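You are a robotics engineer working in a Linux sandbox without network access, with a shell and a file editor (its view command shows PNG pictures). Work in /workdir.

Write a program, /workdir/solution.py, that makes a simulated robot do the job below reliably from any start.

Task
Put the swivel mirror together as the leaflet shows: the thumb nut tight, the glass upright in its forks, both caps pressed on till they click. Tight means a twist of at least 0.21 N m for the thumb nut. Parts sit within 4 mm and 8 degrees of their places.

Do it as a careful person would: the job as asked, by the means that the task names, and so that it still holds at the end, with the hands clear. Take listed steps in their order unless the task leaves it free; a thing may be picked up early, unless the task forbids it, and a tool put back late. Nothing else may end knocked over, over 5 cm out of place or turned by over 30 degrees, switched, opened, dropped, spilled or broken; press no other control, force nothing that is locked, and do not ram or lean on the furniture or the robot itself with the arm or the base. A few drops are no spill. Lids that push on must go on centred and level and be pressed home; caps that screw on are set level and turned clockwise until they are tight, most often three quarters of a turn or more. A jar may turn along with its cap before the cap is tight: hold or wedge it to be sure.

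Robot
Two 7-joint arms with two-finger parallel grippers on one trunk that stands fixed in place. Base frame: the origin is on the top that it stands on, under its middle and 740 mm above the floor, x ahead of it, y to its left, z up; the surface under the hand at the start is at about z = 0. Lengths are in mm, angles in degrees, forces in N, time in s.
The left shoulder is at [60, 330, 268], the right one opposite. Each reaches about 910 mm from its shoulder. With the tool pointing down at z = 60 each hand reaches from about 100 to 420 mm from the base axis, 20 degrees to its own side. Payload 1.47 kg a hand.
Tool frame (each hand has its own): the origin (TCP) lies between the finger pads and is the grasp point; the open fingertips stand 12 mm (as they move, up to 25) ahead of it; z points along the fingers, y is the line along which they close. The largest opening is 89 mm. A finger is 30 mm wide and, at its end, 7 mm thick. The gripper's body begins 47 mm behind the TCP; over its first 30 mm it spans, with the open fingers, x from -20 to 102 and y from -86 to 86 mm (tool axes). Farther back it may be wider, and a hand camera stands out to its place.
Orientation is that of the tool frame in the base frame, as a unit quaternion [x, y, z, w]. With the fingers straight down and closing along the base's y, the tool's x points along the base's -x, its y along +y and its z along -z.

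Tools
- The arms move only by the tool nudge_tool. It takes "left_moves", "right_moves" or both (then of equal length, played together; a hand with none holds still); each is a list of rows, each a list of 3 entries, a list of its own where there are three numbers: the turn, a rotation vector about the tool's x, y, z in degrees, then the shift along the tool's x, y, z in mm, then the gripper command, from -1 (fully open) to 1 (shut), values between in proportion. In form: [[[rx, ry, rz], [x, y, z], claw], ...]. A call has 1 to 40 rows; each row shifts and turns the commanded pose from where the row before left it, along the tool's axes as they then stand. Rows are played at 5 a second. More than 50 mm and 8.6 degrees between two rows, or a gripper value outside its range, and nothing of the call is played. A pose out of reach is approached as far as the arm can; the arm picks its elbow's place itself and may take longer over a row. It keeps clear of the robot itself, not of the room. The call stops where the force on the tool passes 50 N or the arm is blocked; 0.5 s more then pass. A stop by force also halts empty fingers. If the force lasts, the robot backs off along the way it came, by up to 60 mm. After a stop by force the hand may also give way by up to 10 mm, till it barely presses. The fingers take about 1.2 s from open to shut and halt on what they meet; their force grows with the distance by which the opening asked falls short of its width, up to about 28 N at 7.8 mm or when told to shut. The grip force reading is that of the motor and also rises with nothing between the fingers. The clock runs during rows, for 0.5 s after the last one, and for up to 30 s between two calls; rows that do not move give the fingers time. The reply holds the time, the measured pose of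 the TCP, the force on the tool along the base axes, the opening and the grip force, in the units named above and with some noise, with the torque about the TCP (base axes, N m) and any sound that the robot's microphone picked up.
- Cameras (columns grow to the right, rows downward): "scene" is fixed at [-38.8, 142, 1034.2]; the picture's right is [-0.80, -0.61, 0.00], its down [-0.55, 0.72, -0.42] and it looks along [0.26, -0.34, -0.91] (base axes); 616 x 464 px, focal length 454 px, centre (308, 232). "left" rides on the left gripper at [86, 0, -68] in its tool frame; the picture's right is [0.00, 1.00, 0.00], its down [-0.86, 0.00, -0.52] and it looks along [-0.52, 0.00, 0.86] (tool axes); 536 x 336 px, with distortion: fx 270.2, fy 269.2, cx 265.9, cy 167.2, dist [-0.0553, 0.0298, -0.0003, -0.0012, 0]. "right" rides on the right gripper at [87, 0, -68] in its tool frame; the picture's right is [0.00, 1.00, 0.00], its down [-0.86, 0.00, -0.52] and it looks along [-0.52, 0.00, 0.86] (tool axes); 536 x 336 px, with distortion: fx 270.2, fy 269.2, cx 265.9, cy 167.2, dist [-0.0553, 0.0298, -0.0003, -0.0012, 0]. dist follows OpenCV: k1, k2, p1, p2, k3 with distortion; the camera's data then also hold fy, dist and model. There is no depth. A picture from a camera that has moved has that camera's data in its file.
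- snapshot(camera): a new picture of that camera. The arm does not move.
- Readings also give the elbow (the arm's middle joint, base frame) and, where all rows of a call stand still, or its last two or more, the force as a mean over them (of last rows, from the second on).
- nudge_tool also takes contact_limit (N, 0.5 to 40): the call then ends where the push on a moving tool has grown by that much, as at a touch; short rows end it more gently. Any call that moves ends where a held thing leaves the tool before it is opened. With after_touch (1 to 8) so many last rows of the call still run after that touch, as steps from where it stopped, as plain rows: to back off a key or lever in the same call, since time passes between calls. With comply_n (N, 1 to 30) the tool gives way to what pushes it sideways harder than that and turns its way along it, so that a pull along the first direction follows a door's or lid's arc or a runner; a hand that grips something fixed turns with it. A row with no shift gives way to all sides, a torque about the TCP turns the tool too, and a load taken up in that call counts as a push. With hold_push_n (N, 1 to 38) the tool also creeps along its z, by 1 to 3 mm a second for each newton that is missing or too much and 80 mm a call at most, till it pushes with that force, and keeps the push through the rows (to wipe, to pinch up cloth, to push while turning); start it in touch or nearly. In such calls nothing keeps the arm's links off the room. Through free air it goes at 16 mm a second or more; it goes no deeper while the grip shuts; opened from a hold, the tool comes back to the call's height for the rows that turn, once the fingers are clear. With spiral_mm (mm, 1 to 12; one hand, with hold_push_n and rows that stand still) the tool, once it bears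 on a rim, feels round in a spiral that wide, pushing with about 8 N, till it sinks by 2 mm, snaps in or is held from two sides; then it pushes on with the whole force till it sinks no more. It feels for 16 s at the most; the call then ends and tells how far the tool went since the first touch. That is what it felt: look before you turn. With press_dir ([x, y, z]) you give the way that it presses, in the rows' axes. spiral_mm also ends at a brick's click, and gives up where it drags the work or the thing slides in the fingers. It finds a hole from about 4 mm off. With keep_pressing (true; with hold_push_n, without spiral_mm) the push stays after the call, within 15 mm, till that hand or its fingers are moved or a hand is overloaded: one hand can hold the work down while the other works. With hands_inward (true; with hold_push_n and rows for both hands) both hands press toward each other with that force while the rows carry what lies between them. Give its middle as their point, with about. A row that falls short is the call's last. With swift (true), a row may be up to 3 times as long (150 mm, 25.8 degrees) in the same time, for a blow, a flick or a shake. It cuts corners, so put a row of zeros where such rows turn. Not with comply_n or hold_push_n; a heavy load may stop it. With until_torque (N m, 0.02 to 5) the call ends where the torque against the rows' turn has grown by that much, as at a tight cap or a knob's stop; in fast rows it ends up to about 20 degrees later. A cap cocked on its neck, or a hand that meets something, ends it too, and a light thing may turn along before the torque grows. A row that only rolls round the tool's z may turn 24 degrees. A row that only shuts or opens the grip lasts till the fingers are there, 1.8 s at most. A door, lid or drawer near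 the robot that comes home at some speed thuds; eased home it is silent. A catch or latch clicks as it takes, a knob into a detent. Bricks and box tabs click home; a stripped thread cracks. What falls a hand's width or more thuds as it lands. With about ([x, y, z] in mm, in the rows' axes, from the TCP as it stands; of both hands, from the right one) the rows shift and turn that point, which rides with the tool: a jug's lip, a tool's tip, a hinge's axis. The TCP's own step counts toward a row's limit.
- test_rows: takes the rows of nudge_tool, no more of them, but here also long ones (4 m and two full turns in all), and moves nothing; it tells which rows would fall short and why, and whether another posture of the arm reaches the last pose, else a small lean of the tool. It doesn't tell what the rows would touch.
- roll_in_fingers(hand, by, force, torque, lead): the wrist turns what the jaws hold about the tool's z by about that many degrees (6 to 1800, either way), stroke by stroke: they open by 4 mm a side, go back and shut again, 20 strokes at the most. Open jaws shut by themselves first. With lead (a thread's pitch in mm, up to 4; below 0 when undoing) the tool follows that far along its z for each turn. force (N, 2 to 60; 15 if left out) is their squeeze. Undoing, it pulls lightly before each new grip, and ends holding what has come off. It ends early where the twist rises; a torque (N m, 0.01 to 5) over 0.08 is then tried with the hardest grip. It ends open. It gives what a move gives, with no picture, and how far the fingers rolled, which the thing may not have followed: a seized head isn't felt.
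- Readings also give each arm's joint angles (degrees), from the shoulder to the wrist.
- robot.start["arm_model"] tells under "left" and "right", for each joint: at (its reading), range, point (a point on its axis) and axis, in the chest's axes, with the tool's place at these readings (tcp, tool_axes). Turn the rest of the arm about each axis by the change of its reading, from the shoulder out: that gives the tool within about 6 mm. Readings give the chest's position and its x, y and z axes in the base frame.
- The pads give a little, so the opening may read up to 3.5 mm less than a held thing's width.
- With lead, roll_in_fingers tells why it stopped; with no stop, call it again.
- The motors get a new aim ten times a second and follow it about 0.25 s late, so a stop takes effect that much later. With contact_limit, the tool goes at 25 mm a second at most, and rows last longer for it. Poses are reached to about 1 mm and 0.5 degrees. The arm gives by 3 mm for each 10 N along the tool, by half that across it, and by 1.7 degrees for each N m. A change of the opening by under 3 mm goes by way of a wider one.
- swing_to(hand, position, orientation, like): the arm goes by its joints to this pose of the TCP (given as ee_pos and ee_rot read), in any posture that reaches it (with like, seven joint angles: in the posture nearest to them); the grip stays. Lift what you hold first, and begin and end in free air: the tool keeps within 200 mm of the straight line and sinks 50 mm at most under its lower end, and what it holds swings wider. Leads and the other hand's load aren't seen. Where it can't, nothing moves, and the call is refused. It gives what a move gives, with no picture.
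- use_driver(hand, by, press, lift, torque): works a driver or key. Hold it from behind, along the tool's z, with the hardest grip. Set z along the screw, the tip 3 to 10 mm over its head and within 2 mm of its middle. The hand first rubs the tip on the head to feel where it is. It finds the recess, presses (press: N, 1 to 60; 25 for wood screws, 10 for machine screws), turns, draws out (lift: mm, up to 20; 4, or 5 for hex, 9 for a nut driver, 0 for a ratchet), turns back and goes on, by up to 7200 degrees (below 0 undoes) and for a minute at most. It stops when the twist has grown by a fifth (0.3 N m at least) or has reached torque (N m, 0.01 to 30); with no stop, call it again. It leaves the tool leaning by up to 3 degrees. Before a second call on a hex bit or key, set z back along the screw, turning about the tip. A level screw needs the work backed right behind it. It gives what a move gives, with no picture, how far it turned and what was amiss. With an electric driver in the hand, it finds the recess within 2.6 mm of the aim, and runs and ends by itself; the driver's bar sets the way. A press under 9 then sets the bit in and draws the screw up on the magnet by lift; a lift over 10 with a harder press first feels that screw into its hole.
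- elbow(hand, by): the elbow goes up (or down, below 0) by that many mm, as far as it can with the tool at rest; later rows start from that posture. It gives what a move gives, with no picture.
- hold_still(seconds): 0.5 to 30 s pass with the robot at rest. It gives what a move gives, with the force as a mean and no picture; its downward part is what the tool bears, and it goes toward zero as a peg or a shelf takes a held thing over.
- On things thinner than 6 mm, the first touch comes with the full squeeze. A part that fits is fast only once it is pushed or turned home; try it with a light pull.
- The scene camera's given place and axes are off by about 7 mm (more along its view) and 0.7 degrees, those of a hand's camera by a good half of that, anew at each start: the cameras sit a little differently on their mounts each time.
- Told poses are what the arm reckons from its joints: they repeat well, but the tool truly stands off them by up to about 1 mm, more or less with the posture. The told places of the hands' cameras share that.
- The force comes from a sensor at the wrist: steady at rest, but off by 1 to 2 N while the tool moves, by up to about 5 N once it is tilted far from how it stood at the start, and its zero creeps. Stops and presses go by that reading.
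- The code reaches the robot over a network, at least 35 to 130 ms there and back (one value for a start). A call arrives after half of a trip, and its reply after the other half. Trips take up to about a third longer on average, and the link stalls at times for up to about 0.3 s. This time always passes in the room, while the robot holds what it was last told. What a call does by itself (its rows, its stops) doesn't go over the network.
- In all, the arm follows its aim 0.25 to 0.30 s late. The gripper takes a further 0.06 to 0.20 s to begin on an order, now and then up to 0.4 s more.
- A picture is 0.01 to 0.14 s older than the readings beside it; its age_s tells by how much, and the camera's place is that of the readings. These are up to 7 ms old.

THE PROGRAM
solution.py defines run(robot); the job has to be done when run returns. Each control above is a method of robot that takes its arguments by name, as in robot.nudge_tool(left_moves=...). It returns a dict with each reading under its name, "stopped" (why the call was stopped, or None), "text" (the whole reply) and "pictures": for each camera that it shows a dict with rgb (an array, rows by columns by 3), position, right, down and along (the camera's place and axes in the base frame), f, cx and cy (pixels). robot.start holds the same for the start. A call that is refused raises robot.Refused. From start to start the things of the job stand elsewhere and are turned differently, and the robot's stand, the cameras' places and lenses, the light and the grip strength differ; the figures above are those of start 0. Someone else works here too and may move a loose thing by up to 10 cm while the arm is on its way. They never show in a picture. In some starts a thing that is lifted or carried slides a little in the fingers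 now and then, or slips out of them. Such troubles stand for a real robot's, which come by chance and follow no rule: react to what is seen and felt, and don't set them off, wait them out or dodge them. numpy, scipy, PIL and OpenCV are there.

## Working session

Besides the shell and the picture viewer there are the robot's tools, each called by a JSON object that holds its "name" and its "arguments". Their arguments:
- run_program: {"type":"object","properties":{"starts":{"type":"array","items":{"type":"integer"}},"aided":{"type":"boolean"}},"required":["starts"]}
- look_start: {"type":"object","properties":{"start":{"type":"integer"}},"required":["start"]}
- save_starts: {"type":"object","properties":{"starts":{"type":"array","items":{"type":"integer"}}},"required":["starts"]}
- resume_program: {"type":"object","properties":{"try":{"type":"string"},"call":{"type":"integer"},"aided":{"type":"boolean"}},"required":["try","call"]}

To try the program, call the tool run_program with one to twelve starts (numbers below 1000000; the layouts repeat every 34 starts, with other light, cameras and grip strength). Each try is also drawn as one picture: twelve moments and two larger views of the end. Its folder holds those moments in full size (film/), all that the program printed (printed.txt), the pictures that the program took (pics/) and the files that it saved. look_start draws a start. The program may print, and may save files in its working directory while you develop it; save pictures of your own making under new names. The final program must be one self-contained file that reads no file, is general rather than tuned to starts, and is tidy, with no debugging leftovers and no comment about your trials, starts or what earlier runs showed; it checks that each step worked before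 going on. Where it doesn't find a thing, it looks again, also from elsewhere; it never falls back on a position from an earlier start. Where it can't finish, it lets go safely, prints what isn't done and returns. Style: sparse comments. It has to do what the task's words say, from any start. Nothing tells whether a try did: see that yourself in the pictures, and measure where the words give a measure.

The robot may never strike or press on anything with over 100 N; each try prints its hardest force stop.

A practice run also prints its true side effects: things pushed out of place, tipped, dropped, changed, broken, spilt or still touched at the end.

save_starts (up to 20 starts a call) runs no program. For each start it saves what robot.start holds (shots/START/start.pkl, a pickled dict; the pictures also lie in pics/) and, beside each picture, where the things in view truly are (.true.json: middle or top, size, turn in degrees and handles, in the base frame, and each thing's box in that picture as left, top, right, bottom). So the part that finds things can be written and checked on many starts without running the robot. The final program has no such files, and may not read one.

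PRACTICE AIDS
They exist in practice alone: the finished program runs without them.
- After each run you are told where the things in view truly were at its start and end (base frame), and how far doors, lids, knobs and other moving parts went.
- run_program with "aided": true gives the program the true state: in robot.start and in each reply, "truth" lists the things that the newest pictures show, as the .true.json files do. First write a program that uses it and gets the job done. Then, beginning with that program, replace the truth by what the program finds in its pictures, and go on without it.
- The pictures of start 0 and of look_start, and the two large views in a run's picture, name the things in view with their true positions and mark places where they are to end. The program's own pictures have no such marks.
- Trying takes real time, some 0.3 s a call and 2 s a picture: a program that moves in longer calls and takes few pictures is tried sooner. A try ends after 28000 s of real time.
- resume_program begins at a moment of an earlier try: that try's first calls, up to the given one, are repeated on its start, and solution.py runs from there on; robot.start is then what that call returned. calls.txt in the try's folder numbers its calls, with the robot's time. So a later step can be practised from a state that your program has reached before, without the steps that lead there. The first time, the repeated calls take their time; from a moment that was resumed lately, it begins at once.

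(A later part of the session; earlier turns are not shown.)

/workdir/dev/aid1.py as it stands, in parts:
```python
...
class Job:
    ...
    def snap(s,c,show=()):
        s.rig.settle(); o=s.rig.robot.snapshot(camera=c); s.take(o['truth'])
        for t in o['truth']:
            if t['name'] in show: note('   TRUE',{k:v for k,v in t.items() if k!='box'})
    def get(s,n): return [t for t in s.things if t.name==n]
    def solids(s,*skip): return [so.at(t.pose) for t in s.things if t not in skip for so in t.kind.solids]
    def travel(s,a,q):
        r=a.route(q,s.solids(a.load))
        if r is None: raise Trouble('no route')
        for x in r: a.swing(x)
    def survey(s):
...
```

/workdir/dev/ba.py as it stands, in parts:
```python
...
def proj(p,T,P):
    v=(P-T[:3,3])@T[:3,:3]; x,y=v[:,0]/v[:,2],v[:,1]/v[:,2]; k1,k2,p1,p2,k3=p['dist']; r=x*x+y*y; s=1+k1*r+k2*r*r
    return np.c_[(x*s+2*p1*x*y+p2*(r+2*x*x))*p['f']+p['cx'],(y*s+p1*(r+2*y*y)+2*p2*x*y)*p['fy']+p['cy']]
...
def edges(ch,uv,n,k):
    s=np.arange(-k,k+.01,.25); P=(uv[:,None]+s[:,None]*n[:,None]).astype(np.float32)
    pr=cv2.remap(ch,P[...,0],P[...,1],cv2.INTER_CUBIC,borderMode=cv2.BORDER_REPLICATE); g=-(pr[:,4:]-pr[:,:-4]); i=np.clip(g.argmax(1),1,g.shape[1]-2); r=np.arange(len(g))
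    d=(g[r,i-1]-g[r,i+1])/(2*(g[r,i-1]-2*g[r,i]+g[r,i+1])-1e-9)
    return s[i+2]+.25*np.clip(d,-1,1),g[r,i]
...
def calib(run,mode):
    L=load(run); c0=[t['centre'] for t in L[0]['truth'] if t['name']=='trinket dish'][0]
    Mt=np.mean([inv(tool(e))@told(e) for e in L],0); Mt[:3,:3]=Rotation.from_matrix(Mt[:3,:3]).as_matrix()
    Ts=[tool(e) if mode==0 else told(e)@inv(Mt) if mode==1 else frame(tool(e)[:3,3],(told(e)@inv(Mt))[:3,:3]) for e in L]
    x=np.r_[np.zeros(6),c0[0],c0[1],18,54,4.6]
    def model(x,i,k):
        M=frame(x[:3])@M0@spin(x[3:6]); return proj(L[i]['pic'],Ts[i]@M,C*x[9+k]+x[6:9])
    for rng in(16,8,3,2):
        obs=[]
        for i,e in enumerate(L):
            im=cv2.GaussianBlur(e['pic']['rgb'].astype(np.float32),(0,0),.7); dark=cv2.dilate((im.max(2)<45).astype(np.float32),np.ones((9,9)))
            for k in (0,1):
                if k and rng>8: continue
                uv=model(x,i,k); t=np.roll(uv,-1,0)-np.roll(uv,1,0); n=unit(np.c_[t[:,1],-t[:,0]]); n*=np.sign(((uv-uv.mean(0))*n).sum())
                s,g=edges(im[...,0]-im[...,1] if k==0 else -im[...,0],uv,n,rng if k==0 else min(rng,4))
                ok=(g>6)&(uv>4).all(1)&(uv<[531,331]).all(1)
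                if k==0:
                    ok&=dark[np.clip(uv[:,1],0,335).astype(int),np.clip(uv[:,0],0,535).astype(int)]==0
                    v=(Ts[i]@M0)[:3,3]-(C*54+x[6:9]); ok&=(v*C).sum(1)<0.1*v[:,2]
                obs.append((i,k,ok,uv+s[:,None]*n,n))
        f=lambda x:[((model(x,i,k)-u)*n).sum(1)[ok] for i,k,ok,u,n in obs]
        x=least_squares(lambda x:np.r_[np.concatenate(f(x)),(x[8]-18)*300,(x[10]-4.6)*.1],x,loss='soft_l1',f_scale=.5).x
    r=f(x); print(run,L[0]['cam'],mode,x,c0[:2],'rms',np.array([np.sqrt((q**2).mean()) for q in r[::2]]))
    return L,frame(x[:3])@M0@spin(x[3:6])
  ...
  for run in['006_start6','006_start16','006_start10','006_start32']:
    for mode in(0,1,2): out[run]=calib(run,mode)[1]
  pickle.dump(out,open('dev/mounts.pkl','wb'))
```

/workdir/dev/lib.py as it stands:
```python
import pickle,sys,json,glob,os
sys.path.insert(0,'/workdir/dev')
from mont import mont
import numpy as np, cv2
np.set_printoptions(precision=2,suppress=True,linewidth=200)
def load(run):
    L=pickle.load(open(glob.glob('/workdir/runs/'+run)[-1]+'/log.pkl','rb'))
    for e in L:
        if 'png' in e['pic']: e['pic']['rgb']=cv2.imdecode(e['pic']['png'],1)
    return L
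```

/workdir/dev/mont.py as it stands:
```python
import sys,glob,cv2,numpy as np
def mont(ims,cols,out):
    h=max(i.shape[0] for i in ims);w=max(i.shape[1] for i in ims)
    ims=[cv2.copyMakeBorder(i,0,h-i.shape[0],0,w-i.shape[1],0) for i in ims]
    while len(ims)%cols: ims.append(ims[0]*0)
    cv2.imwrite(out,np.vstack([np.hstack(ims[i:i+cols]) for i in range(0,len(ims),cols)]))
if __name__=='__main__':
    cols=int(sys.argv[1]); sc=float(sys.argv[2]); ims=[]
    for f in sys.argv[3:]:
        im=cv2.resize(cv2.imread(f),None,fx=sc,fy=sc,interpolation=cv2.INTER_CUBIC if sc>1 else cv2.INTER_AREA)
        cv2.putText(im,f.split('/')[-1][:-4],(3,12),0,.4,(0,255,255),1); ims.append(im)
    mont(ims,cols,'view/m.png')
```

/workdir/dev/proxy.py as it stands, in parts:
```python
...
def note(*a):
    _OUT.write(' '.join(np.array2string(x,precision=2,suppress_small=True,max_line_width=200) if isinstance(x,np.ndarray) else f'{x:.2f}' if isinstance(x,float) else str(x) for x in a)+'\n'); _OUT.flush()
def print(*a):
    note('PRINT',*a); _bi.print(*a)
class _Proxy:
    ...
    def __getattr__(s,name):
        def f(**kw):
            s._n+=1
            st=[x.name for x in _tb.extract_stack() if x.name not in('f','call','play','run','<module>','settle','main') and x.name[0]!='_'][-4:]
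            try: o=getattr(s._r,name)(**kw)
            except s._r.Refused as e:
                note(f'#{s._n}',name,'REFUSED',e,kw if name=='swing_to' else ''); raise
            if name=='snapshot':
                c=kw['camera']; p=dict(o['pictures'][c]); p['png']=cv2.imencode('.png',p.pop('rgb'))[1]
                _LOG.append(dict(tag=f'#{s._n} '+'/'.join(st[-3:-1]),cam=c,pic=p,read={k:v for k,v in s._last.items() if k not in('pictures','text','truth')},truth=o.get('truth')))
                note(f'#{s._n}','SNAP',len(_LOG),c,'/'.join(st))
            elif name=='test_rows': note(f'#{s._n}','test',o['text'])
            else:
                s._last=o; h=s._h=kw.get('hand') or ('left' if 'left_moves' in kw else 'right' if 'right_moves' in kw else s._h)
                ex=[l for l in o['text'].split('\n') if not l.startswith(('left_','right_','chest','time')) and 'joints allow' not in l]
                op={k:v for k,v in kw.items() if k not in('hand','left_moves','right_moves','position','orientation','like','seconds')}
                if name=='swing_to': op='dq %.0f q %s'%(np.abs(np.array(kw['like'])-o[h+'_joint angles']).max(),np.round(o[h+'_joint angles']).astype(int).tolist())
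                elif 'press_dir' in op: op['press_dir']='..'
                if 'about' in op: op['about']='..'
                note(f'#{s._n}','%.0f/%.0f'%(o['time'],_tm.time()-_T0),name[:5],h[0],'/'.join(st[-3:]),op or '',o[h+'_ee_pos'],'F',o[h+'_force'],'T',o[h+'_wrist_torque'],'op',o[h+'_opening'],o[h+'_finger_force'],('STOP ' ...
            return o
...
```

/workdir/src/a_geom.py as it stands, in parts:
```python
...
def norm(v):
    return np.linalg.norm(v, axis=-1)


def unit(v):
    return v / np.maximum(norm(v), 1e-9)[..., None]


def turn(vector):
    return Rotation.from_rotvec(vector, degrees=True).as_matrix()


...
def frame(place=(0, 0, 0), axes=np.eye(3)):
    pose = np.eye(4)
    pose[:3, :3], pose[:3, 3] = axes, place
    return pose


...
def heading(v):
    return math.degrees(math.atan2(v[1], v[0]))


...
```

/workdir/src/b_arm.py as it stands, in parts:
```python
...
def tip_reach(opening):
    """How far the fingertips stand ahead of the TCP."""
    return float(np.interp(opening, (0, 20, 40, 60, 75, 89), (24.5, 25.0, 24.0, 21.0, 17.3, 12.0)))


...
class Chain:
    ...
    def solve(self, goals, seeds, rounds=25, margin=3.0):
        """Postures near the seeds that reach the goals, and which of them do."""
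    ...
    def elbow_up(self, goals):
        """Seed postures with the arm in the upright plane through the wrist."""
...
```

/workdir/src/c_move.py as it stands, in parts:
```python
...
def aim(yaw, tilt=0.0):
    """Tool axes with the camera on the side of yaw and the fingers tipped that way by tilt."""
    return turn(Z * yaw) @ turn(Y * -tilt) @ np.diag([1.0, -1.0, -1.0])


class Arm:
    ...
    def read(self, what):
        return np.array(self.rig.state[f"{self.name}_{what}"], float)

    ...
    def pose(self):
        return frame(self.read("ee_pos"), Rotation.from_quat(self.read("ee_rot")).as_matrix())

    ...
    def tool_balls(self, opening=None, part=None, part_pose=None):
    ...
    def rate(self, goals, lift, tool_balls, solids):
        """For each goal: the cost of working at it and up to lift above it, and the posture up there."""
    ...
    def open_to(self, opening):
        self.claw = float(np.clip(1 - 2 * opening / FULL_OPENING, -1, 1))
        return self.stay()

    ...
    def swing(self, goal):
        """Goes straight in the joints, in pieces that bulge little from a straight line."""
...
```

View /workdir/view/m.png

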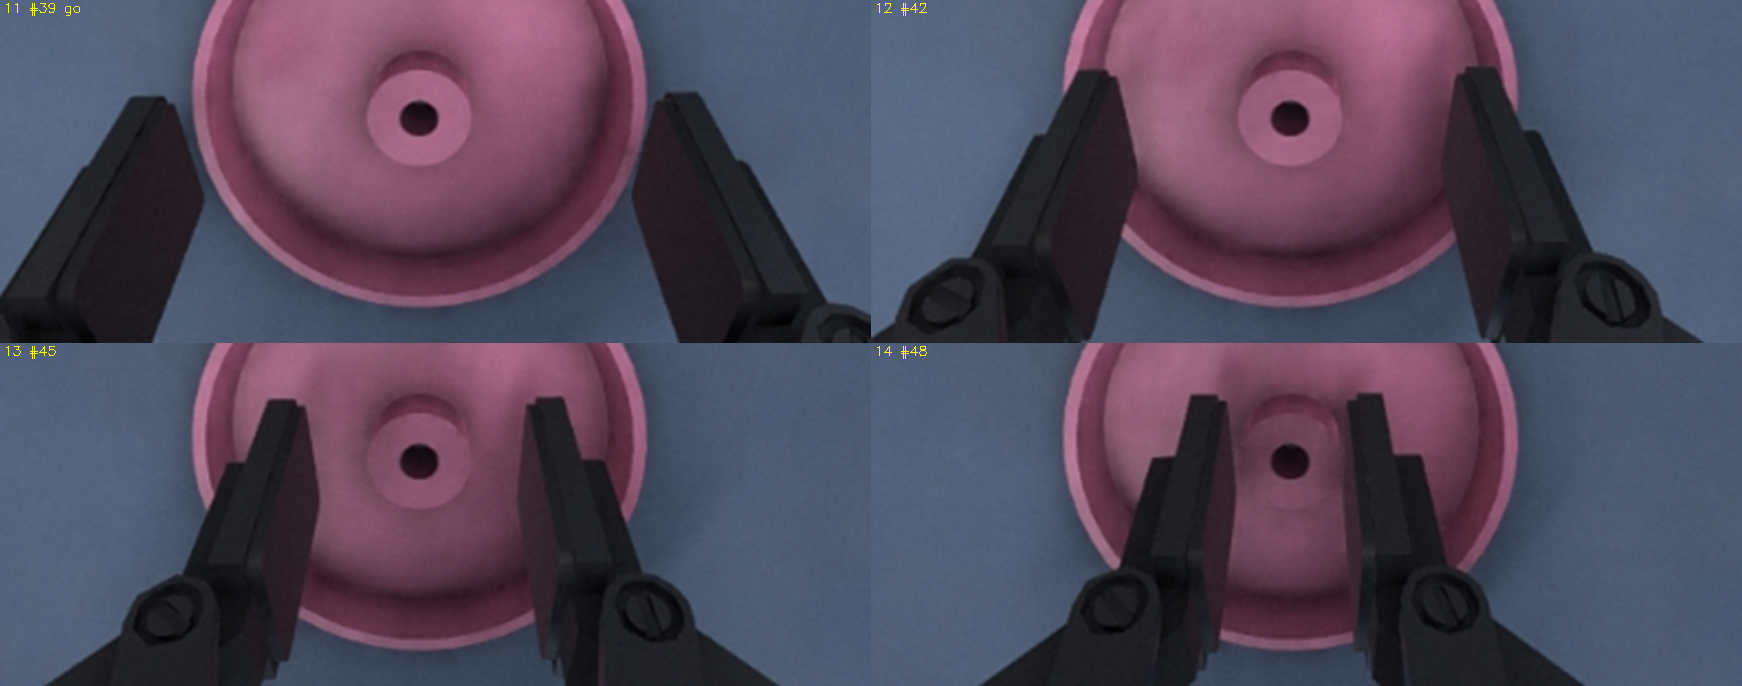

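```bash
cd /workdir; python3 - <<'E'
s=open('dev/ba.py').read()
s=s.replace("18,54,4.6]","18,54,4.6,-2]").replace("C*x[9+k]+x[6:9])\n","C*x[9+k]+x[6:9]+Z*x[11]*(k==0))\n")
s=s.replace("for mode in(0,1,2): out[run]","for mode in(1,2,0): out[run]")
open('dev/ba.py','w').write(s)
E
python3 dev/ba.py
```

```text
006_start6 left 1 [  3.49   4.37  -1.34  -0.23  -0.18   0.51 282.49 -59.45  18.    53.94   4.36  -3.05] [283.0, -58.0] rms [0.27 0.25 0.27 0.23 0.32 0.3  0.31 0.26 0.28 0.25 0.27 0.25 0.24 0.24 0.25]
006_start6 left 2 [  3.18   3.72  -1.72  -0.22  -0.17   0.5  282.94 -58.31  18.    54.07   4.37  -3.05] [283.0, -58.0] rms [0.25 0.26 0.24 0.22 0.3  0.23 0.27 0.2  0.23 0.26 0.24 0.22 0.26 0.22 0.21]
006_start6 left 0 [  3.13   3.58  -1.77  -0.18  -0.13   0.52 283.   -58.32  18.    54.08   4.37  -3.1 ] [283.0, -58.0] rms [0.24 0.26 0.22 0.22 0.34 0.2  0.26 0.21 0.19 0.27 0.23 0.21 0.22 0.23 0.23]
006_start16 right 1 [ -0.05   0.73  -0.65  -0.09  -0.19   0.03 244.28 139.11  18.    54.5    4.3   -2.75] [245.0, 140.0] rms [0.26 0.25 0.29 0.55 0.36 0.26 0.24 0.3  0.37]
006_start16 right 2 [ -1.09   0.94  -0.2    0.18  -0.23   0.03 244.53 139.51  18.    54.17   4.27  -3.04] [245.0, 140.0] rms [0.3  0.22 0.3  0.37 0.26 0.26 0.23 0.26 0.39]
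006_start16 right 0 [ -1.18   0.66  -0.19   0.22  -0.14   0.06 244.54 139.63  18.    54.15   4.27  -3.09] [245.0, 140.0] rms [0.31 0.23 0.33 0.35 0.3  0.35 0.24 0.27 0.37]
006_start10 left 1 [  3.82  -1.01  -0.75  -0.58   0.23   0.05 305.26 -57.02  18.    53.78   4.39  -3.14] [306.0, -57.0] rms [0.27 0.25 0.24 0.27 0.31 0.44 0.31 0.31 0.25 0.24 0.21 0.2  0.19 0.2  0.21]
006_start10 left 2 [  5.07  -1.58  -0.85  -0.7    0.23   0.1  306.48 -57.39  18.    53.98   4.41  -3.03] [306.0, -57.0] rms [0.23 0.25 0.2  0.26 0.32 0.2  0.27 0.26 0.26 0.25 0.23 0.21 0.2  0.22 0.21]
006_start10 left 0 [  5.26  -1.62  -0.9   -0.73   0.25   0.1  306.49 -57.45  18.    54.01   4.42  -3.01] [306.0, -57.0] rms [0.23 0.28 0.21 0.32 0.36 0.27 0.31 0.43 0.37 0.28 0.23 0.22 0.2  0.22 0.21]
006_start32 left 1 [ -2.94   4.23   5.52  -0.18   0.19   0.1  374.17 106.07  18.    54.     4.45  -2.96] [375.0, 107.0] rms [0.28 0.32 0.29 0.29 0.37 0.26 0.27 0.25 0.22 0.24 0.24 0.22 0.22 0.26 0.23]
006_start32 left 2 [ -2.65   3.79   5.1   -0.21   0.18   0.07 374.41 106.77  18.    54.22   4.47  -2.95] [375.0, 107.0] rms [0.2  0.2  0.21 0.28 0.41 0.23 0.24 0.29 0.2  0.22 0.25 0.23 0.2  0.21 0.19]
006_start32 left 0 [ -2.65   3.95   5.19  -0.24   0.13   0.13 374.39 106.77  18.    54.19   4.47  -2.92] [375.0, 107.0] rms [0.2  0.22 0.26 0.24 0.42 0.2  0.37 0.34 0.22 0.25 0.26 0.25 0.23 0.22 0.23]
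```

```bash
cd /workdir; cat > dev/fing.py <<'E'
from ba import *
data={}
for run in['006_start6','006_start10','006_start32','006_start16']:
    L,M=calib(run,2)
    for e in L[2:4]+L[10:]:
        w=e['read'][e['cam']+'_opening']; pad=w/2
        g=cv2.GaussianBlur(e['pic']['rgb'].astype(np.float32).mean(2),(0,0),.6)
        def segs(x):
            tip,d1,d2,d3,d4,dy=x; out=[]
            for s in(-1,1):
                S=[((15,pad+2.5,tip),(15,pad+5.5,tip),Z),((10,pad+d1,tip-1),(-10,pad+d1,tip-1),-Y),((-15,pad+d2,tip-6),(-15,pad+d2,tip-30),-Y),((15,pad+7+d3,tip-2),(15,pad+7+d3,tip-14),Y),((15,pad+7+d4,tip-20),(15,pad+7+d4,tip-32),Y)]
                for a,b,n in S: out.append((np.linspace(a,b,8)*[1,s,1]+Y*dy,n*[1,s,1]))
            return out
        x=np.array([tip_reach(w),0,0,0,2,0])
        for rng in(5,2,2):
            obs=[]
            for P,n3 in segs(x):
                uv=proj(e['pic'],M,P); t=unit(uv[-1]-uv[0]); n=np.array([t[1],-t[0]]); n*=np.sign(n@(proj(e['pic'],M,P+n3)-uv)[0]); n=np.tile(n,(8,1))
                s,st=edges(-g,uv,n,rng); obs.append((uv+s[:,None]*n,n))
            f=lambda x:np.concatenate([((proj(e['pic'],M,P)-u)*n).sum(1) for (P,_),(u,n) in zip(segs(x),obs)])
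            x=least_squares(f,x,loss='soft_l1',f_scale=.3).x
        print('   ',w,x,np.sqrt((f(x)**2).mean()).round(2))
E
python3 dev/fing.py | cut -c1-100
cat > dev/aid2.py <<'E'
def run(robot):
    j=Job(robot); rig=j.rig; j.survey(); L,a=rig.arms
    dish=j.get('trinket dish')[0]; c=dish.pose[:3,3]
    if abs(norm(c-L.chain.shoulder)-520)<abs(norm(c-a.chain.shoulder)-520): L,a=a,L
    sg=np.sign(L.chain.shoulder[1]); T=frame((300,340*sg,370),aim(0)); L.swing(L.chain.solve(T,L.chain.elbow_up(T[None]))[0][0])
    def go(*Ts):
        cost,q=a.rate(Ts,0,a.tool_balls(),j.solids()); i=np.argmin(cost)
        try:
            if cost[i]<8: j.travel(a,q[i]); j.snap(a.name)
        except Trouble as e: note(e)
    y0=heading(c-a.chain.shoulder)
    for y in(-120,0,120): go(frame(c+(0,0,140),aim(y0+y,10)))
    for y,t,d in[(0,30,(0,0,130)),(0,0,(0,60,150)),(0,0,(0,-60,150))]: go(frame(c+turn(Z*y0)@d,aim(y0+y,t)))
    a.open_to(50)
    for n,z in[('cross bar',60),('round mirror',170),('post cap',50),('thumb nut',50)]:
        t=min(j.get(n),key=lambda t:abs(norm(t.pose[:3,3]-a.chain.shoulder)-500)); y=heading(t.pose[:3,0])
        for dy,tl in[(0,20),(90,0)]: go(*[frame(t.pose[:3,3]+Z*z,aim(y+dy+k,tl)) for k in (0,180)])
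E
cat src/a_geom.py src/b_arm.py src/c_move.py dev/aid1.py dev/aid2.py dev/proxy.py > solution.py
```

```text
006_start6 left 2 [  3.18   3.72  -1.72  -0.22  -0.17   0.5  282.94 -58.31  18.    54.07   4.37  -3.
    88.8 [10.57 -0.61  0.17  0.54  1.83  0.05] 0.43
    88.8 [10.56 -0.65  0.16  0.55  1.84  0.05] 0.43
    88.8 [10.56 -0.71  0.18  0.57  1.87  0.04] 0.57
    66.0 [18.02 -0.49  0.08  0.36  2.78  0.06] 0.43
    44.0 [22.06 -0.28  0.16  0.23  3.78  0.05] 0.44
    24.0 [23.48 -0.21  0.1   0.14  4.09 -0.09] 0.45
    10.0 [23.43  0.02  0.13  0.05  2.46 -0.03] 0.43
006_start10 left 2 [  5.07  -1.58  -0.85  -0.7    0.23   0.1  306.48 -57.39  18.    53.98   4.41  -3
    88.8 [11.   -0.61  0.17  0.62  1.95  0.01] 0.29
    88.8 [11.01 -0.61  0.15  0.58  1.95  0.03] 0.27
    88.8 [11.01 -2.29  0.16  0.59  1.95 -0.01] 0.48
    66.0 [18.42 -0.51  0.05  0.38  2.86 -0.01] 0.22
    44.0 [22.33 -0.29  0.07  0.26  3.84  0.  ] 0.16
    24.0 [23.99 -0.07  0.04  0.16  2.16  0.04] 0.38
    10.0 [23.88  0.13  0.11  0.05  1.3  -0.01] 0.56
006_start32 left 2 [ -2.65   3.79   5.1   -0.21   0.18   0.07 374.41 106.77  18.    54.22   4.47  -2
    88.9 [10.91 -0.37  0.36  1.01  1.85  0.07] 0.52
    88.9 [10.93 -0.36  0.37  1.02  1.85  0.09] 0.56
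    88.9 [10.94 -0.51  0.32  1.01  1.87  0.05] 0.6
    65.9 [18.46 -0.22  0.28  0.81  2.88  0.07] 0.51
    44.1 [22.4  -0.21  0.15  0.48  3.67  0.06] 0.37
    24.2 [23.77 -0.24  0.02  0.23  1.86 -0.05] 0.62
    10.1 [23.75  0.02  0.    0.11  1.61 -0.03] 0.67
006_start16 right 2 [ -1.09   0.94  -0.2    0.18  -0.23   0.03 244.53 139.51  18.    54.17   4.27  -
    88.8 [10.59 -0.53  0.3   0.63  1.53  0.11] 0.25
    88.8 [10.61 -0.54  0.27  0.69  1.56  0.1 ] 0.2
```

{"name": "run_program", "arguments": {"starts": [0,1,4,9,11,15,20,25,27,28,31,33], "aided": true}}

```text
start 0: the program ran to its end; ended at 88 s after 65 calls; force stops 0; side effects: none; picture: runs/007_start0/film.png
truly, at the start (base frame, mm): mirror foot middle [203.0, -139.0, 62.0], turned -161.0 degrees; trinket dish middle [308.0, 195.0, 9.0], turned 119.0 degrees; stem sleeve middle [77.0, -95.0, 30.0], turned 19.0 degrees; cross bar middle [378.0, -70.0, 8.0], turned -124.0 degrees; fork post middle [207.0, -341.0, 61.0], turned -97.0 degrees; round mirror middle [348.0, -440.0, 64.0], turned -83.0 degrees; thumb nut middle [190.0, 263.0, 8.0], turned 33.0 degrees; post cap middle [206.0, -263.0, 11.0], turned 102.0 degrees; post cap middle [415.0, -367.0, 11.0], turned -47.0 degrees; leaflet middle [604.0, -66.0, 133.0], turned -86.0 degrees; mirror holder middle [348.0, -440.0, 15.0], turned -83.0 degrees; post holder middle [203.0, -373.0, 9.0], turned -97.0 degrees; clipboard middle [580.0, -630.0, 9.0], turned -96.0 degrees
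truly, at the end (base frame, mm): mirror foot middle [203.0, -139.0, 62.0], turned -161.0 degrees; trinket dish middle [308.0, 195.0, 9.0], turned 119.0 degrees; stem sleeve middle [77.0, -95.0, 30.0], turned 19.0 degrees; cross bar middle [378.0, -70.0, 8.0], turned -124.0 degrees; fork post middle [207.0, -341.0, 61.0], turned -97.0 degrees; fork post middle [199.0, -404.0, 61.0], turned -97.0 degrees; round mirror middle [348.0, -440.0, 64.0], turned -83.0 degrees; thumb nut middle [190.0, 263.0, 8.0], turned 33.0 degrees; post cap middle [206.0, -263.0, 11.0], turned 102.0 degrees; post cap middle [415.0, -367.0, 11.0], turned -47.0 degrees; mirror holder middle [348.0, -440.0, 15.0], turned -83.0 degrees; post holder middle [203.0, -373.0, 9.0], turned -97.0 degrees; clipboard middle [580.0, -630.0, 9.0], turned -96.0 degrees; leaflet middle [604.0, -66.0, 133.0], turned -86.0 degrees

start 1: the program ran to its end; ended at 97 s after 73 calls; force stops 0; side effects: none; picture: runs/007_start1/film.png
truly, at the start (base frame, mm): mirror foot middle [470.0, -102.0, 62.0], turned 56.0 degrees; trinket dish middle [255.0, -143.0, 9.0], turned 87.0 degrees; stem sleeve middle [145.0, -207.0, 30.0], turned 164.0 degrees; cross bar middle [293.0, 34.0, 8.0], turned 67.0 degrees; fork post middle [657.0, 30.0, 61.0], turned -31.0 degrees; fork post middle [712.0, -3.0, 61.0], turned -31.0 degrees; round mirror middle [612.0, 135.0, 64.0], turned 9.0 degrees; thumb nut middle [103.0, 43.0, 8.0], turned -14.0 degrees; post cap middle [870.0, -37.0, 11.0], turned 178.0 degrees; post cap middle [591.0, -170.0, 11.0], turned -58.0 degrees; leaflet middle [425.0, 320.0, 133.0], turned -5.0 degrees; mirror holder middle [613.0, 135.0, 15.0], turned 9.0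 degrees; post holder middle [685.0, 13.0, 9.0], turned -31.0 degrees
truly, at the end (base frame, mm): mirror foot middle [470.0, -102.0, 62.0], turned 56.0 degrees; trinket dish middle [255.0, -143.0, 9.0], turned 87.0 degrees; stem sleeve middle [145.0, -207.0, 30.0], turned 164.0 degrees; cross bar middle [293.0, 34.0, 8.0], turned 67.0 degrees; fork post middle [657.0, 30.0, 61.0], turned -31.0 degrees; fork post middle [712.0, -3.0, 61.0], turned -31.0 degrees; round mirror middle [612.0, 135.0, 64.0], turned 9.0 degrees; thumb nut middle [103.0, 43.0, 8.0], turned -14.0 degrees; post cap middle [870.0, -37.0, 11.0], turned 178.0 degrees; post cap middle [591.0, -170.0, 11.0], turned -58.0 degrees; leaflet middle [425.0, 320.0, 133.0], turned -5.0 degrees

start 4: the program ran to its end; ended at 78 s after 57 calls; force stops 0; side effects: none; picture: runs/007_start4/film.png
truly, at the start (base frame, mm): mirror foot middle [315.0, -275.0, 62.0], turned 43.0 degrees; trinket dish middle [207.0, -86.0, 9.0], turned -2.0 degrees; cross bar middle [281.0, 88.0, 8.0], turned 129.0 degrees; fork post middle [179.0, -338.0, 61.0], turned -91.0 degrees; fork post middle [179.0, -402.0, 61.0], turned -91.0 degrees; round mirror middle [380.0, -492.0, 64.0], turned -90.0 degrees; post cap middle [211.0, -519.0, 11.0], turned -11.0 degrees; post cap middle [97.0, -437.0, 11.0], turned 158.0 degrees; leaflet middle [553.0, -337.0, 133.0], turned -100.0 degrees; post holder middle [179.0, -370.0, 9.0], turned -91.0 degrees
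truly, at the end (base frame, mm): mirror foot middle [315.0, -275.0, 62.0], turned 43.0 degrees; trinket dish middle [207.0, -86.0, 9.0], turned -2.0 degrees; stem sleeve middle [192.0, -184.0, 30.0], turned 135.0 degrees; cross bar middle [281.0, 88.0, 8.0], turned 129.0 degrees; fork post middle [179.0, -338.0, 61.0], turned -91.0 degrees; fork post middle [179.0, -402.0, 61.0], turned -91.0 degrees; round mirror middle [380.0, -492.0, 64.0], turned -90.0 degrees; thumb nut middle [9.0, 94.0, 8.0], turned -60.0 degrees; post cap middle [211.0, -519.0, 11.0], turned -11.0 degrees; post cap middle [97.0, -437.0, 11.0], turned 158.0 degrees; leaflet middle [553.0, -337.0, 133.0], turned -100.0 degrees; post holder middle [179.0, -370.0, 9.0], turned -91.0 degrees; mirror holder middle [380.0, -492.0, 15.0], turned -90.0 degrees

start 9: the program ran to its end; ended at 90 s after 65 calls; force stops 0; side effects: none; picture: runs/007_start9/film.png
truly, at the start (base frame, mm): mirror foot middle [254.0, 254.0, 62.0], turned 37.0 degrees; trinket dish middle [186.0, 600.0, 9.0], turned 4.0 degrees; stem sleeve middle [431.0, 367.0, 30.0], turned 149.0 degrees; cross bar middle [342.0, 520.0, 8.0], turned 87.0 degrees; fork post middle [298.0, 72.0, 61.0], turned -96.0 degrees; fork post middle [292.0, 8.0, 61.0], turned -96.0 degrees; round mirror middle [455.0, -53.0, 64.0], turned -64.0 degrees; thumb nut middle [183.0, 466.0, 8.0], turned -50.0 degrees; post cap middle [374.0, 18.0, 11.0], turned -7.0 degrees; mirror holder middle [456.0, -53.0, 15.0], turned -64.0 degrees; leaflet middle [657.0, 114.0, 133.0], turned -90.0 degrees; post holder middle [295.0, 40.0, 9.0], turned -96.0 degrees; clipboard middle [630.0, -280.0, 9.0], turned -96.0 degrees
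truly, at the end (base frame, mm): mirror foot middle [254.0, 254.0, 62.0], turned 37.0 degrees; trinket dish middle [186.0, 600.0, 9.0], turned 4.0 degrees; stem sleeve middle [431.0, 367.0, 30.0], turned 149.0 degrees; cross bar middle [342.0, 520.0, 8.0], turned 87.0 degrees; fork post middle [298.0, 72.0, 61.0], turned -96.0 degrees; fork post middle [292.0, 8.0, 61.0], turned -96.0 degrees; round mirror middle [455.0, -53.0, 64.0], turned -64.0 degrees; thumb nut middle [183.0, 466.0, 8.0], turned -50.0 degrees; post cap middle [312.0, -273.0, 11.0], turned -66.0 degrees; post cap middle [374.0, 18.0, 11.0], turned -7.0 degrees; leaflet middle [657.0, 114.0, 133.0], turned -90.0 degrees; post holder middle [295.0, 40.0, 9.0], turned -96.0 degrees; mirror holder middle [456.0, -53.0, 15.0], turned -64.0 degrees

start 11: the program ran to its end; ended at 79 s after 59 calls; force stops 0; side effects: none; picture: runs/007_start11/film.png
truly, at the start (base frame, mm): mirror foot middle [337.0, -2.0, 62.0], turned -135.0 degrees; trinket dish middle [232.0, -270.0, 9.0], turned 166.0 degrees; stem sleeve middle [339.0, -192.0, 30.0], turned -19.0 degrees; cross bar middle [173.0, 185.0, 8.0], turned 148.0 degrees; fork post middle [421.0, -393.0, 61.0], turned -36.0 degrees; fork post middle [473.0, -430.0, 61.0], turned -36.0 degrees; round mirror middle [537.0, -251.0, 64.0], turned -74.0 degrees; thumb nut middle [72.0, 87.0, 8.0], turned -177.0 degrees; post cap middle [629.0, -194.0, 11.0], turned -116.0 degrees; post cap middle [534.0, -487.0, 11.0], turned -118.0 degrees; leaflet middle [605.0, 60.0, 133.0], turned -46.0 degrees; post holder middle [447.0, -412.0, 9.0], turned -36.0 degrees; mirror holder middle [537.0, -252.0, 15.0], turned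 -74.0 degrees
truly, at the end (base frame, mm): mirror foot middle [337.0, -2.0, 62.0], turned -135.0 degrees; trinket dish middle [232.0, -270.0, 9.0], turned 166.0 degrees; stem sleeve middle [339.0, -192.0, 30.0], turned -19.0 degrees; cross bar middle [173.0, 185.0, 8.0], turned 148.0 degrees; fork post middle [421.0, -393.0, 61.0], turned -36.0 degrees; fork post middle [473.0, -430.0, 61.0], turned -36.0 degrees; round mirror middle [537.0, -251.0, 64.0], turned -74.0 degrees; thumb nut middle [72.0, 87.0, 8.0], turned -177.0 degrees; post cap middle [629.0, -194.0, 11.0], turned -116.0 degrees; post cap middle [534.0, -487.0, 11.0], turned -118.0 degrees; post holder middle [447.0, -412.0, 9.0], turned -36.0 degrees; mirror holder middle [537.0, -252.0, 15.0], turned -74.0 degrees

start 15: the program ran to its end; ended at 117 s after 86 calls; force stops 0; side effects: none; picture: runs/007_start15/film.png
truly, at the start (base frame, mm): mirror foot middle [163.0, -129.0, 62.0], turned 11.0 degrees; trinket dish middle [199.0, 127.0, 9.0], turned 82.0 degrees; stem sleeve middle [217.0, 271.0, 30.0], turned -63.0 degrees; cross bar middle [359.0, 114.0, 8.0], turned -73.0 degrees; fork post middle [232.0, -263.0, 61.0], turned -107.0 degrees; fork post middle [213.0, -324.0, 61.0], turned -107.0 degrees; round mirror middle [420.0, -348.0, 64.0], turned -74.0 degrees; thumb nut middle [280.0, 19.0, 8.0], turned 32.0 degrees; post cap middle [251.0, -494.0, 11.0], turned 82.0 degrees; post cap middle [394.0, -230.0, 11.0], turned 142.0 degrees; leaflet middle [629.0, -147.0, 133.0], turned -103.0 degrees; mirror holder middle [420.0, -348.0, 15.0], turned -74.0 degrees; clipboard middle [630.0, -580.0, 9.0], turned -96.0 degrees; post holder middle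 [222.0, -293.0, 9.0], turned -107.0 degrees
truly, at the end (base frame, mm): mirror foot middle [163.0, -129.0, 62.0], turned 11.0 degrees; trinket dish middle [199.0, 127.0, 9.0], turned 82.0 degrees; stem sleeve middle [217.0, 271.0, 30.0], turned -63.0 degrees; cross bar middle [359.0, 114.0, 8.0], turned -73.0 degrees; fork post middle [213.0, -324.0, 61.0], turned -107.0 degrees; round mirror middle [420.0, -348.0, 64.0], turned -74.0 degrees; thumb nut middle [280.0, 19.0, 8.0], turned 32.0 degrees; post cap middle [394.0, -230.0, 11.0], turned 142.0 degrees; post holder middle [222.0, -293.0, 9.0], turned -107.0 degrees; leaflet middle [629.0, -147.0, 133.0], turned -103.0 degrees; mirror holder middle [420.0, -348.0, 15.0], turned -74.0 degrees

start 20: the program ran to its end; ended at 96 s after 69 calls; force stops 0; side effects: none; picture: runs/007_start20/film.png
truly, at the start (base frame, mm): mirror foot middle [354.0, 184.0, 62.0], turned 105.0 degrees; trinket dish middle [249.0, 480.0, 9.0], turned 77.0 degrees; stem sleeve middle [507.0, 215.0, 30.0], turned -86.0 degrees; cross bar middle [425.0, 550.0, 8.0], turned 49.0 degrees; fork post middle [139.0, 125.0, 61.0], turned -60.0 degrees; fork post middle [171.0, 70.0, 61.0], turned -60.0 degrees; round mirror middle [453.0, -33.0, 64.0], turned -87.0 degrees; thumb nut middle [80.0, 424.0, 8.0], turned 97.0 degrees; post cap middle [465.0, 135.0, 11.0], turned -160.0 degrees; post cap middle [252.0, -39.0, 11.0], turned -5.0 degrees; mirror holder middle [453.0, -34.0, 15.0], turned -87.0 degrees; leaflet middle [652.0, 231.0, 133.0], turned -92.0 degrees; post holder middle [155.0, 97.0, 9.0], turned -60.0 degrees; clipboard middle [630.0, -280.0, 9.0], turned -96.0 degrees
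truly, at the end (base frame, mm): mirror foot middle [354.0, 184.0, 62.0], turned 105.0 degrees; trinket dish middle [249.0, 480.0, 9.0], turned 77.0 degrees; stem sleeve middle [507.0, 215.0, 30.0], turned -86.0 degrees; cross bar middle [425.0, 550.0, 8.0], turned 49.0 degrees; fork post middle [139.0, 125.0, 61.0], turned -60.0 degrees; fork post middle [171.0, 70.0, 61.0], turned -60.0 degrees; round mirror middle [453.0, -33.0, 64.0], turned -87.0 degrees; thumb nut middle [80.0, 424.0, 8.0], turned 97.0 degrees; post cap middle [465.0, 135.0, 11.0], turned -160.0 degrees; post cap middle [252.0, -39.0, 11.0], turned -5.0 degrees; post holder middle [155.0, 97.0, 9.0], turned -60.0 degrees; mirror holder middle [453.0, -34.0, 15.0], turned -87.0 degrees

start 25: the program ran to its end; ended at 78 s after 60 calls; force stops 0; side effects: none; picture: runs/007_start25/film.png
truly, at the start (base frame, mm): mirror foot middle [576.0, -27.0, 62.0], turned 145.0 degrees; trinket dish middle [353.0, -204.0, 9.0], turned -81.0 degrees; stem sleeve middle [421.0, -52.0, 30.0], turned -140.0 degrees; cross bar middle [291.0, 67.0, 8.0], turned -157.0 degrees; fork post middle [622.0, -168.0, 61.0], turned -16.0 degrees; fork post middle [683.0, -185.0, 61.0], turned -16.0 degrees; round mirror middle [772.0, 55.0, 64.0], turned -24.0 degrees; thumb nut middle [138.0, -7.0, 8.0], turned -32.0 degrees; post cap middle [653.0, 105.0, 11.0], turned 135.0 degrees; post cap middle [884.0, -51.0, 11.0], turned -77.0 degrees; leaflet middle [487.0, 305.0, 133.0], turned -3.0 degrees; post holder middle [653.0, -177.0, 9.0], turned -16.0 degrees; mirror holder middle [773.0, 55.0, 15.0], turned -24.0 degrees
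truly, at the end (base frame, mm): mirror foot middle [576.0, -27.0, 62.0], turned 145.0 degrees; trinket dish middle [353.0, -204.0, 9.0], turned -81.0 degrees; stem sleeve middle [421.0, -52.0, 30.0], turned -140.0 degrees; cross bar middle [291.0, 67.0, 8.0], turned -157.0 degrees; fork post middle [622.0, -168.0, 61.0], turned -16.0 degrees; fork post middle [683.0, -185.0, 61.0], turned -16.0 degrees; round mirror middle [772.0, 55.0, 64.0], turned -24.0 degrees; thumb nut middle [138.0, -7.0, 8.0], turned -32.0 degrees; post cap middle [653.0, 105.0, 11.0], turned 135.0 degrees; post cap middle [884.0, -51.0, 11.0], turned -77.0 degrees; leaflet middle [487.0, 305.0, 133.0], turned -3.0 degrees

start 27: the program ran to its end; ended at 72 s after 50 calls; force stops 0; side effects: none; picture: runs/007_start27/film.png
truly, at the start (base frame, mm): mirror foot middle [322.0, 90.0, 62.0], turned 32.0 degrees; trinket dish middle [813.0, -20.0, 9.0], turned -5.0 degrees; stem sleeve middle [500.0, 60.0, 30.0], turned -142.0 degrees; cross bar middle [580.0, 126.0, 8.0], turned 4.0 degrees; fork post middle [171.0, 65.0, 61.0], turned -141.0 degrees; fork post middle [121.0, 25.0, 61.0], turned -141.0 degrees; round mirror middle [118.0, -84.0, 64.0], turned 168.0 degrees; thumb nut middle [706.0, 13.0, 8.0], turned -117.0 degrees; post cap middle [94.0, 152.0, 11.0], turned 76.0 degrees; post cap middle [312.0, -109.0, 11.0], turned -44.0 degrees; leaflet middle [414.0, -342.0, 133.0], turned 179.0 degrees; post holder middle [146.0, 45.0, 9.0], turned -141.0 degrees
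truly, at the end (base frame, mm): mirror foot middle [322.0, 90.0, 62.0], turned 32.0 degrees; trinket dish middle [813.0, -20.0, 9.0], turned -5.0 degrees; stem sleeve middle [500.0, 60.0, 30.0], turned -142.0 degrees; cross bar middle [580.0, 126.0, 8.0], turned 4.0 degrees; fork post middle [171.0, 65.0, 61.0], turned -141.0 degrees; fork post middle [121.0, 25.0, 61.0], turned -141.0 degrees; round mirror middle [118.0, -84.0, 64.0], turned 168.0 degrees; thumb nut middle [706.0, 13.0, 8.0], turned -117.0 degrees; post cap middle [94.0, 152.0, 11.0], turned 76.0 degrees; post cap middle [312.0, -109.0, 11.0], turned -44.0 degrees

start 28: the program ran to its end; ended at 118 s after 86 calls; force stops 0; side effects: none; picture: runs/007_start28/film.png
truly, at the start (base frame, mm): mirror foot middle [406.0, -195.0, 62.0], turned -33.0 degrees; trinket dish middle [199.0, -368.0, 9.0], turned -171.0 degrees; cross bar middle [332.0, -26.0, 8.0], turned 138.0 degrees; fork post middle [310.0, -447.0, 61.0], turned -83.0 degrees; fork post middle [318.0, -510.0, 61.0], turned -83.0 degrees; round mirror middle [418.0, -387.0, 64.0], turned -98.0 degrees; thumb nut middle [472.0, 185.0, 8.0], turned -131.0 degrees; post cap middle [147.0, -489.0, 11.0], turned -90.0 degrees; post cap middle [165.0, -593.0, 11.0], turned -147.0 degrees; leaflet middle [683.0, -243.0, 133.0], turned -81.0 degrees; mirror holder middle [418.0, -387.0, 15.0], turned -98.0 degrees; post holder middle [314.0, -479.0, 9.0], turned -83.0 degrees
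truly, at the end (base frame, mm): mirror foot middle [429.0, -242.0, 62.0], turned -34.0 degrees; trinket dish middle [199.0, -368.0, 9.0], turned -171.0 degrees; stem sleeve middle [155.0, -9.0, 30.0], turned 64.0 degrees; cross bar middle [332.0, -26.0, 8.0], turned 138.0 degrees; fork post middle [310.0, -447.0, 61.0], turned -83.0 degrees; fork post middle [318.0, -510.0, 61.0], turned -83.0 degrees; round mirror middle [418.0, -387.0, 64.0], turned -98.0 degrees; thumb nut middle [472.0, 185.0, 8.0], turned -131.0 degrees; post cap middle [147.0, -489.0, 11.0], turned -90.0 degrees; post cap middle [165.0, -593.0, 11.0], turned -147.0 degrees

start 31: the program ran to its end; ended at 5 s after 4 calls; force stops 0; side effects: none; picture: runs/007_start31/film.png
truly, at the start (base frame, mm): mirror foot middle [441.0, -200.0, 62.0], turned 121.0 degrees; stem sleeve middle [287.0, -232.0, 30.0], turned 83.0 degrees; cross bar middle [378.0, 125.0, 8.0], turned -82.0 degrees; fork post middle [209.0, -365.0, 61.0], turned -88.0 degrees; fork post middle [212.0, -429.0, 61.0], turned -88.0 degrees; round mirror middle [355.0, -452.0, 64.0], turned -116.0 degrees; thumb nut middle [272.0, 195.0, 8.0], turned 12.0 degrees; post cap middle [226.0, -253.0, 11.0], turned -34.0 degrees; post cap middle [284.0, -581.0, 11.0], turned 162.0 degrees; leaflet middle [672.0, -174.0, 133.0], turned -89.0 degrees
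truly, at the end (base frame, mm): mirror foot middle [441.0, -200.0, 62.0], turned 121.0 degrees; trinket dish middle [116.0, -138.0, 9.0], turned -72.0 degrees; stem sleeve middle [287.0, -232.0, 30.0], turned 83.0 degrees; cross bar middle [378.0, 125.0, 8.0], turned -82.0 degrees; fork post middle [209.0, -365.0, 61.0], turned -88.0 degrees; fork post middle [212.0, -429.0, 61.0], turned -88.0 degrees; round mirror middle [355.0, -452.0, 64.0], turned -116.0 degrees; thumb nut middle [272.0, 195.0, 8.0], turned 12.0 degrees; post cap middle [226.0, -253.0, 11.0], turned -34.0 degrees; post cap middle [284.0, -581.0, 11.0], turned 162.0 degrees; mirror holder middle [354.0, -453.0, 15.0], turned -116.0 degrees; leaflet middle [672.0, -174.0, 133.0], turned -89.0 degrees; post holder middle [211.0, -397.0, 9.0], turned -88.0 degrees
CRASH wing(q[0]); s.snap(a.name)
                                                     ~~~~~~~^^^^^^
  File "solution.py", line 384, in swing
    self.swing(goal)
    ~~~~~~~~~~^^^^^^
  File "solution.py", line 386, in swing
    reply = self.rig.call("swing_to", hand=self.name, position=last[:3, 3].tolist(), like=goal.tolist(),
                          orientation=Rotation.from_matrix(last[:3, :3]).as_quat().tolist())
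  File "solution.py", line 403, in call
    raise Trouble(f"{control} was refused: {refusal}") from None
<run_path>.Trouble: swing_to was refused: it found no way there; nothing moved

start 33: the program ran to its end; ended at 85 s after 61 calls; force stops 0; side effects: none; picture: runs/007_start33/film.png
truly, at the start (base frame, mm): mirror foot middle [393.0, -241.0, 62.0], turned 80.0 degrees; trinket dish middle [186.0, -159.0, 9.0], turned -91.0 degrees; stem sleeve middle [484.0, 132.0, 30.0], turned -154.0 degrees; cross bar middle [379.0, -64.0, 8.0], turned -39.0 degrees; fork post middle [188.0, -267.0, 61.0], turned -54.0 degrees; fork post middle [225.0, -319.0, 61.0], turned -54.0 degrees; round mirror middle [401.0, -444.0, 64.0], turned -125.0 degrees; thumb nut middle [117.0, 101.0, 8.0], turned 17.0 degrees; post cap middle [200.0, -580.0, 11.0], turned 88.0 degrees; post cap middle [427.0, -600.0, 11.0], turned 74.0 degrees; leaflet middle [665.0, -231.0, 133.0], turned -89.0 degrees; post holder middle [207.0, -293.0, 9.0], turned -54.0 degrees; mirror holder middle [401.0, -444.0, 15.0], turned -125.0 degrees
truly, at the end (base frame, mm): mirror foot middle [393.0, -241.0, 62.0], turned 80.0 degrees; trinket dish middle [186.0, -159.0, 9.0], turned -91.0 degrees; stem sleeve middle [484.0, 132.0, 30.0], turned -154.0 degrees; cross bar middle [387.0, -122.0, 8.0], turned -40.0 degrees; fork post middle [188.0, -267.0, 61.0], turned -54.0 degrees; fork post middle [225.0, -319.0, 61.0], turned -54.0 degrees; round mirror middle [401.0, -444.0, 64.0], turned -125.0 degrees; thumb nut middle [117.0, 101.0, 8.0], turned 17.0 degrees; post cap middle [200.0, -580.0, 11.0], turned 88.0 degrees; post cap middle [427.0, -600.0, 11.0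], turned 74.0 degrees; post holder middle [207.0, -293.0, 9.0], turned -54.0 degrees; mirror holder middle [401.0, -444.0, 15.0], turned -125.0 degrees
```

```bash
cd /workdir; grep -h real runs/007*/trace.txt | tr '\n' ' '; python3 - <<'E'
import sys; sys.path.insert(0,'dev')
from lib import *
ims=[]
for r in['007_start25','007_start4']:
    ims+=[cv2.resize(e['pic']['rgb'][:,:,::-1],None,fx=.85,fy=.85,interpolation=cv2.INTER_AREA) for e in load(r)[:8]]
L=load('007_start15')
ims+=[cv2.resize(L[i]['pic']['rgb'][30:316,40:496,::-1],(456,286)) for i in (-8,-6,-5,-3)]
mont(ims,4,'view/m.png')
E
```

```text
real 138.85 real 179.42 real 137.56 real 184.98 real 151.94 real 131.54 real 130.15 real 190.69 real 7.41 real 131.98 real 132.91 real 161.78 
```

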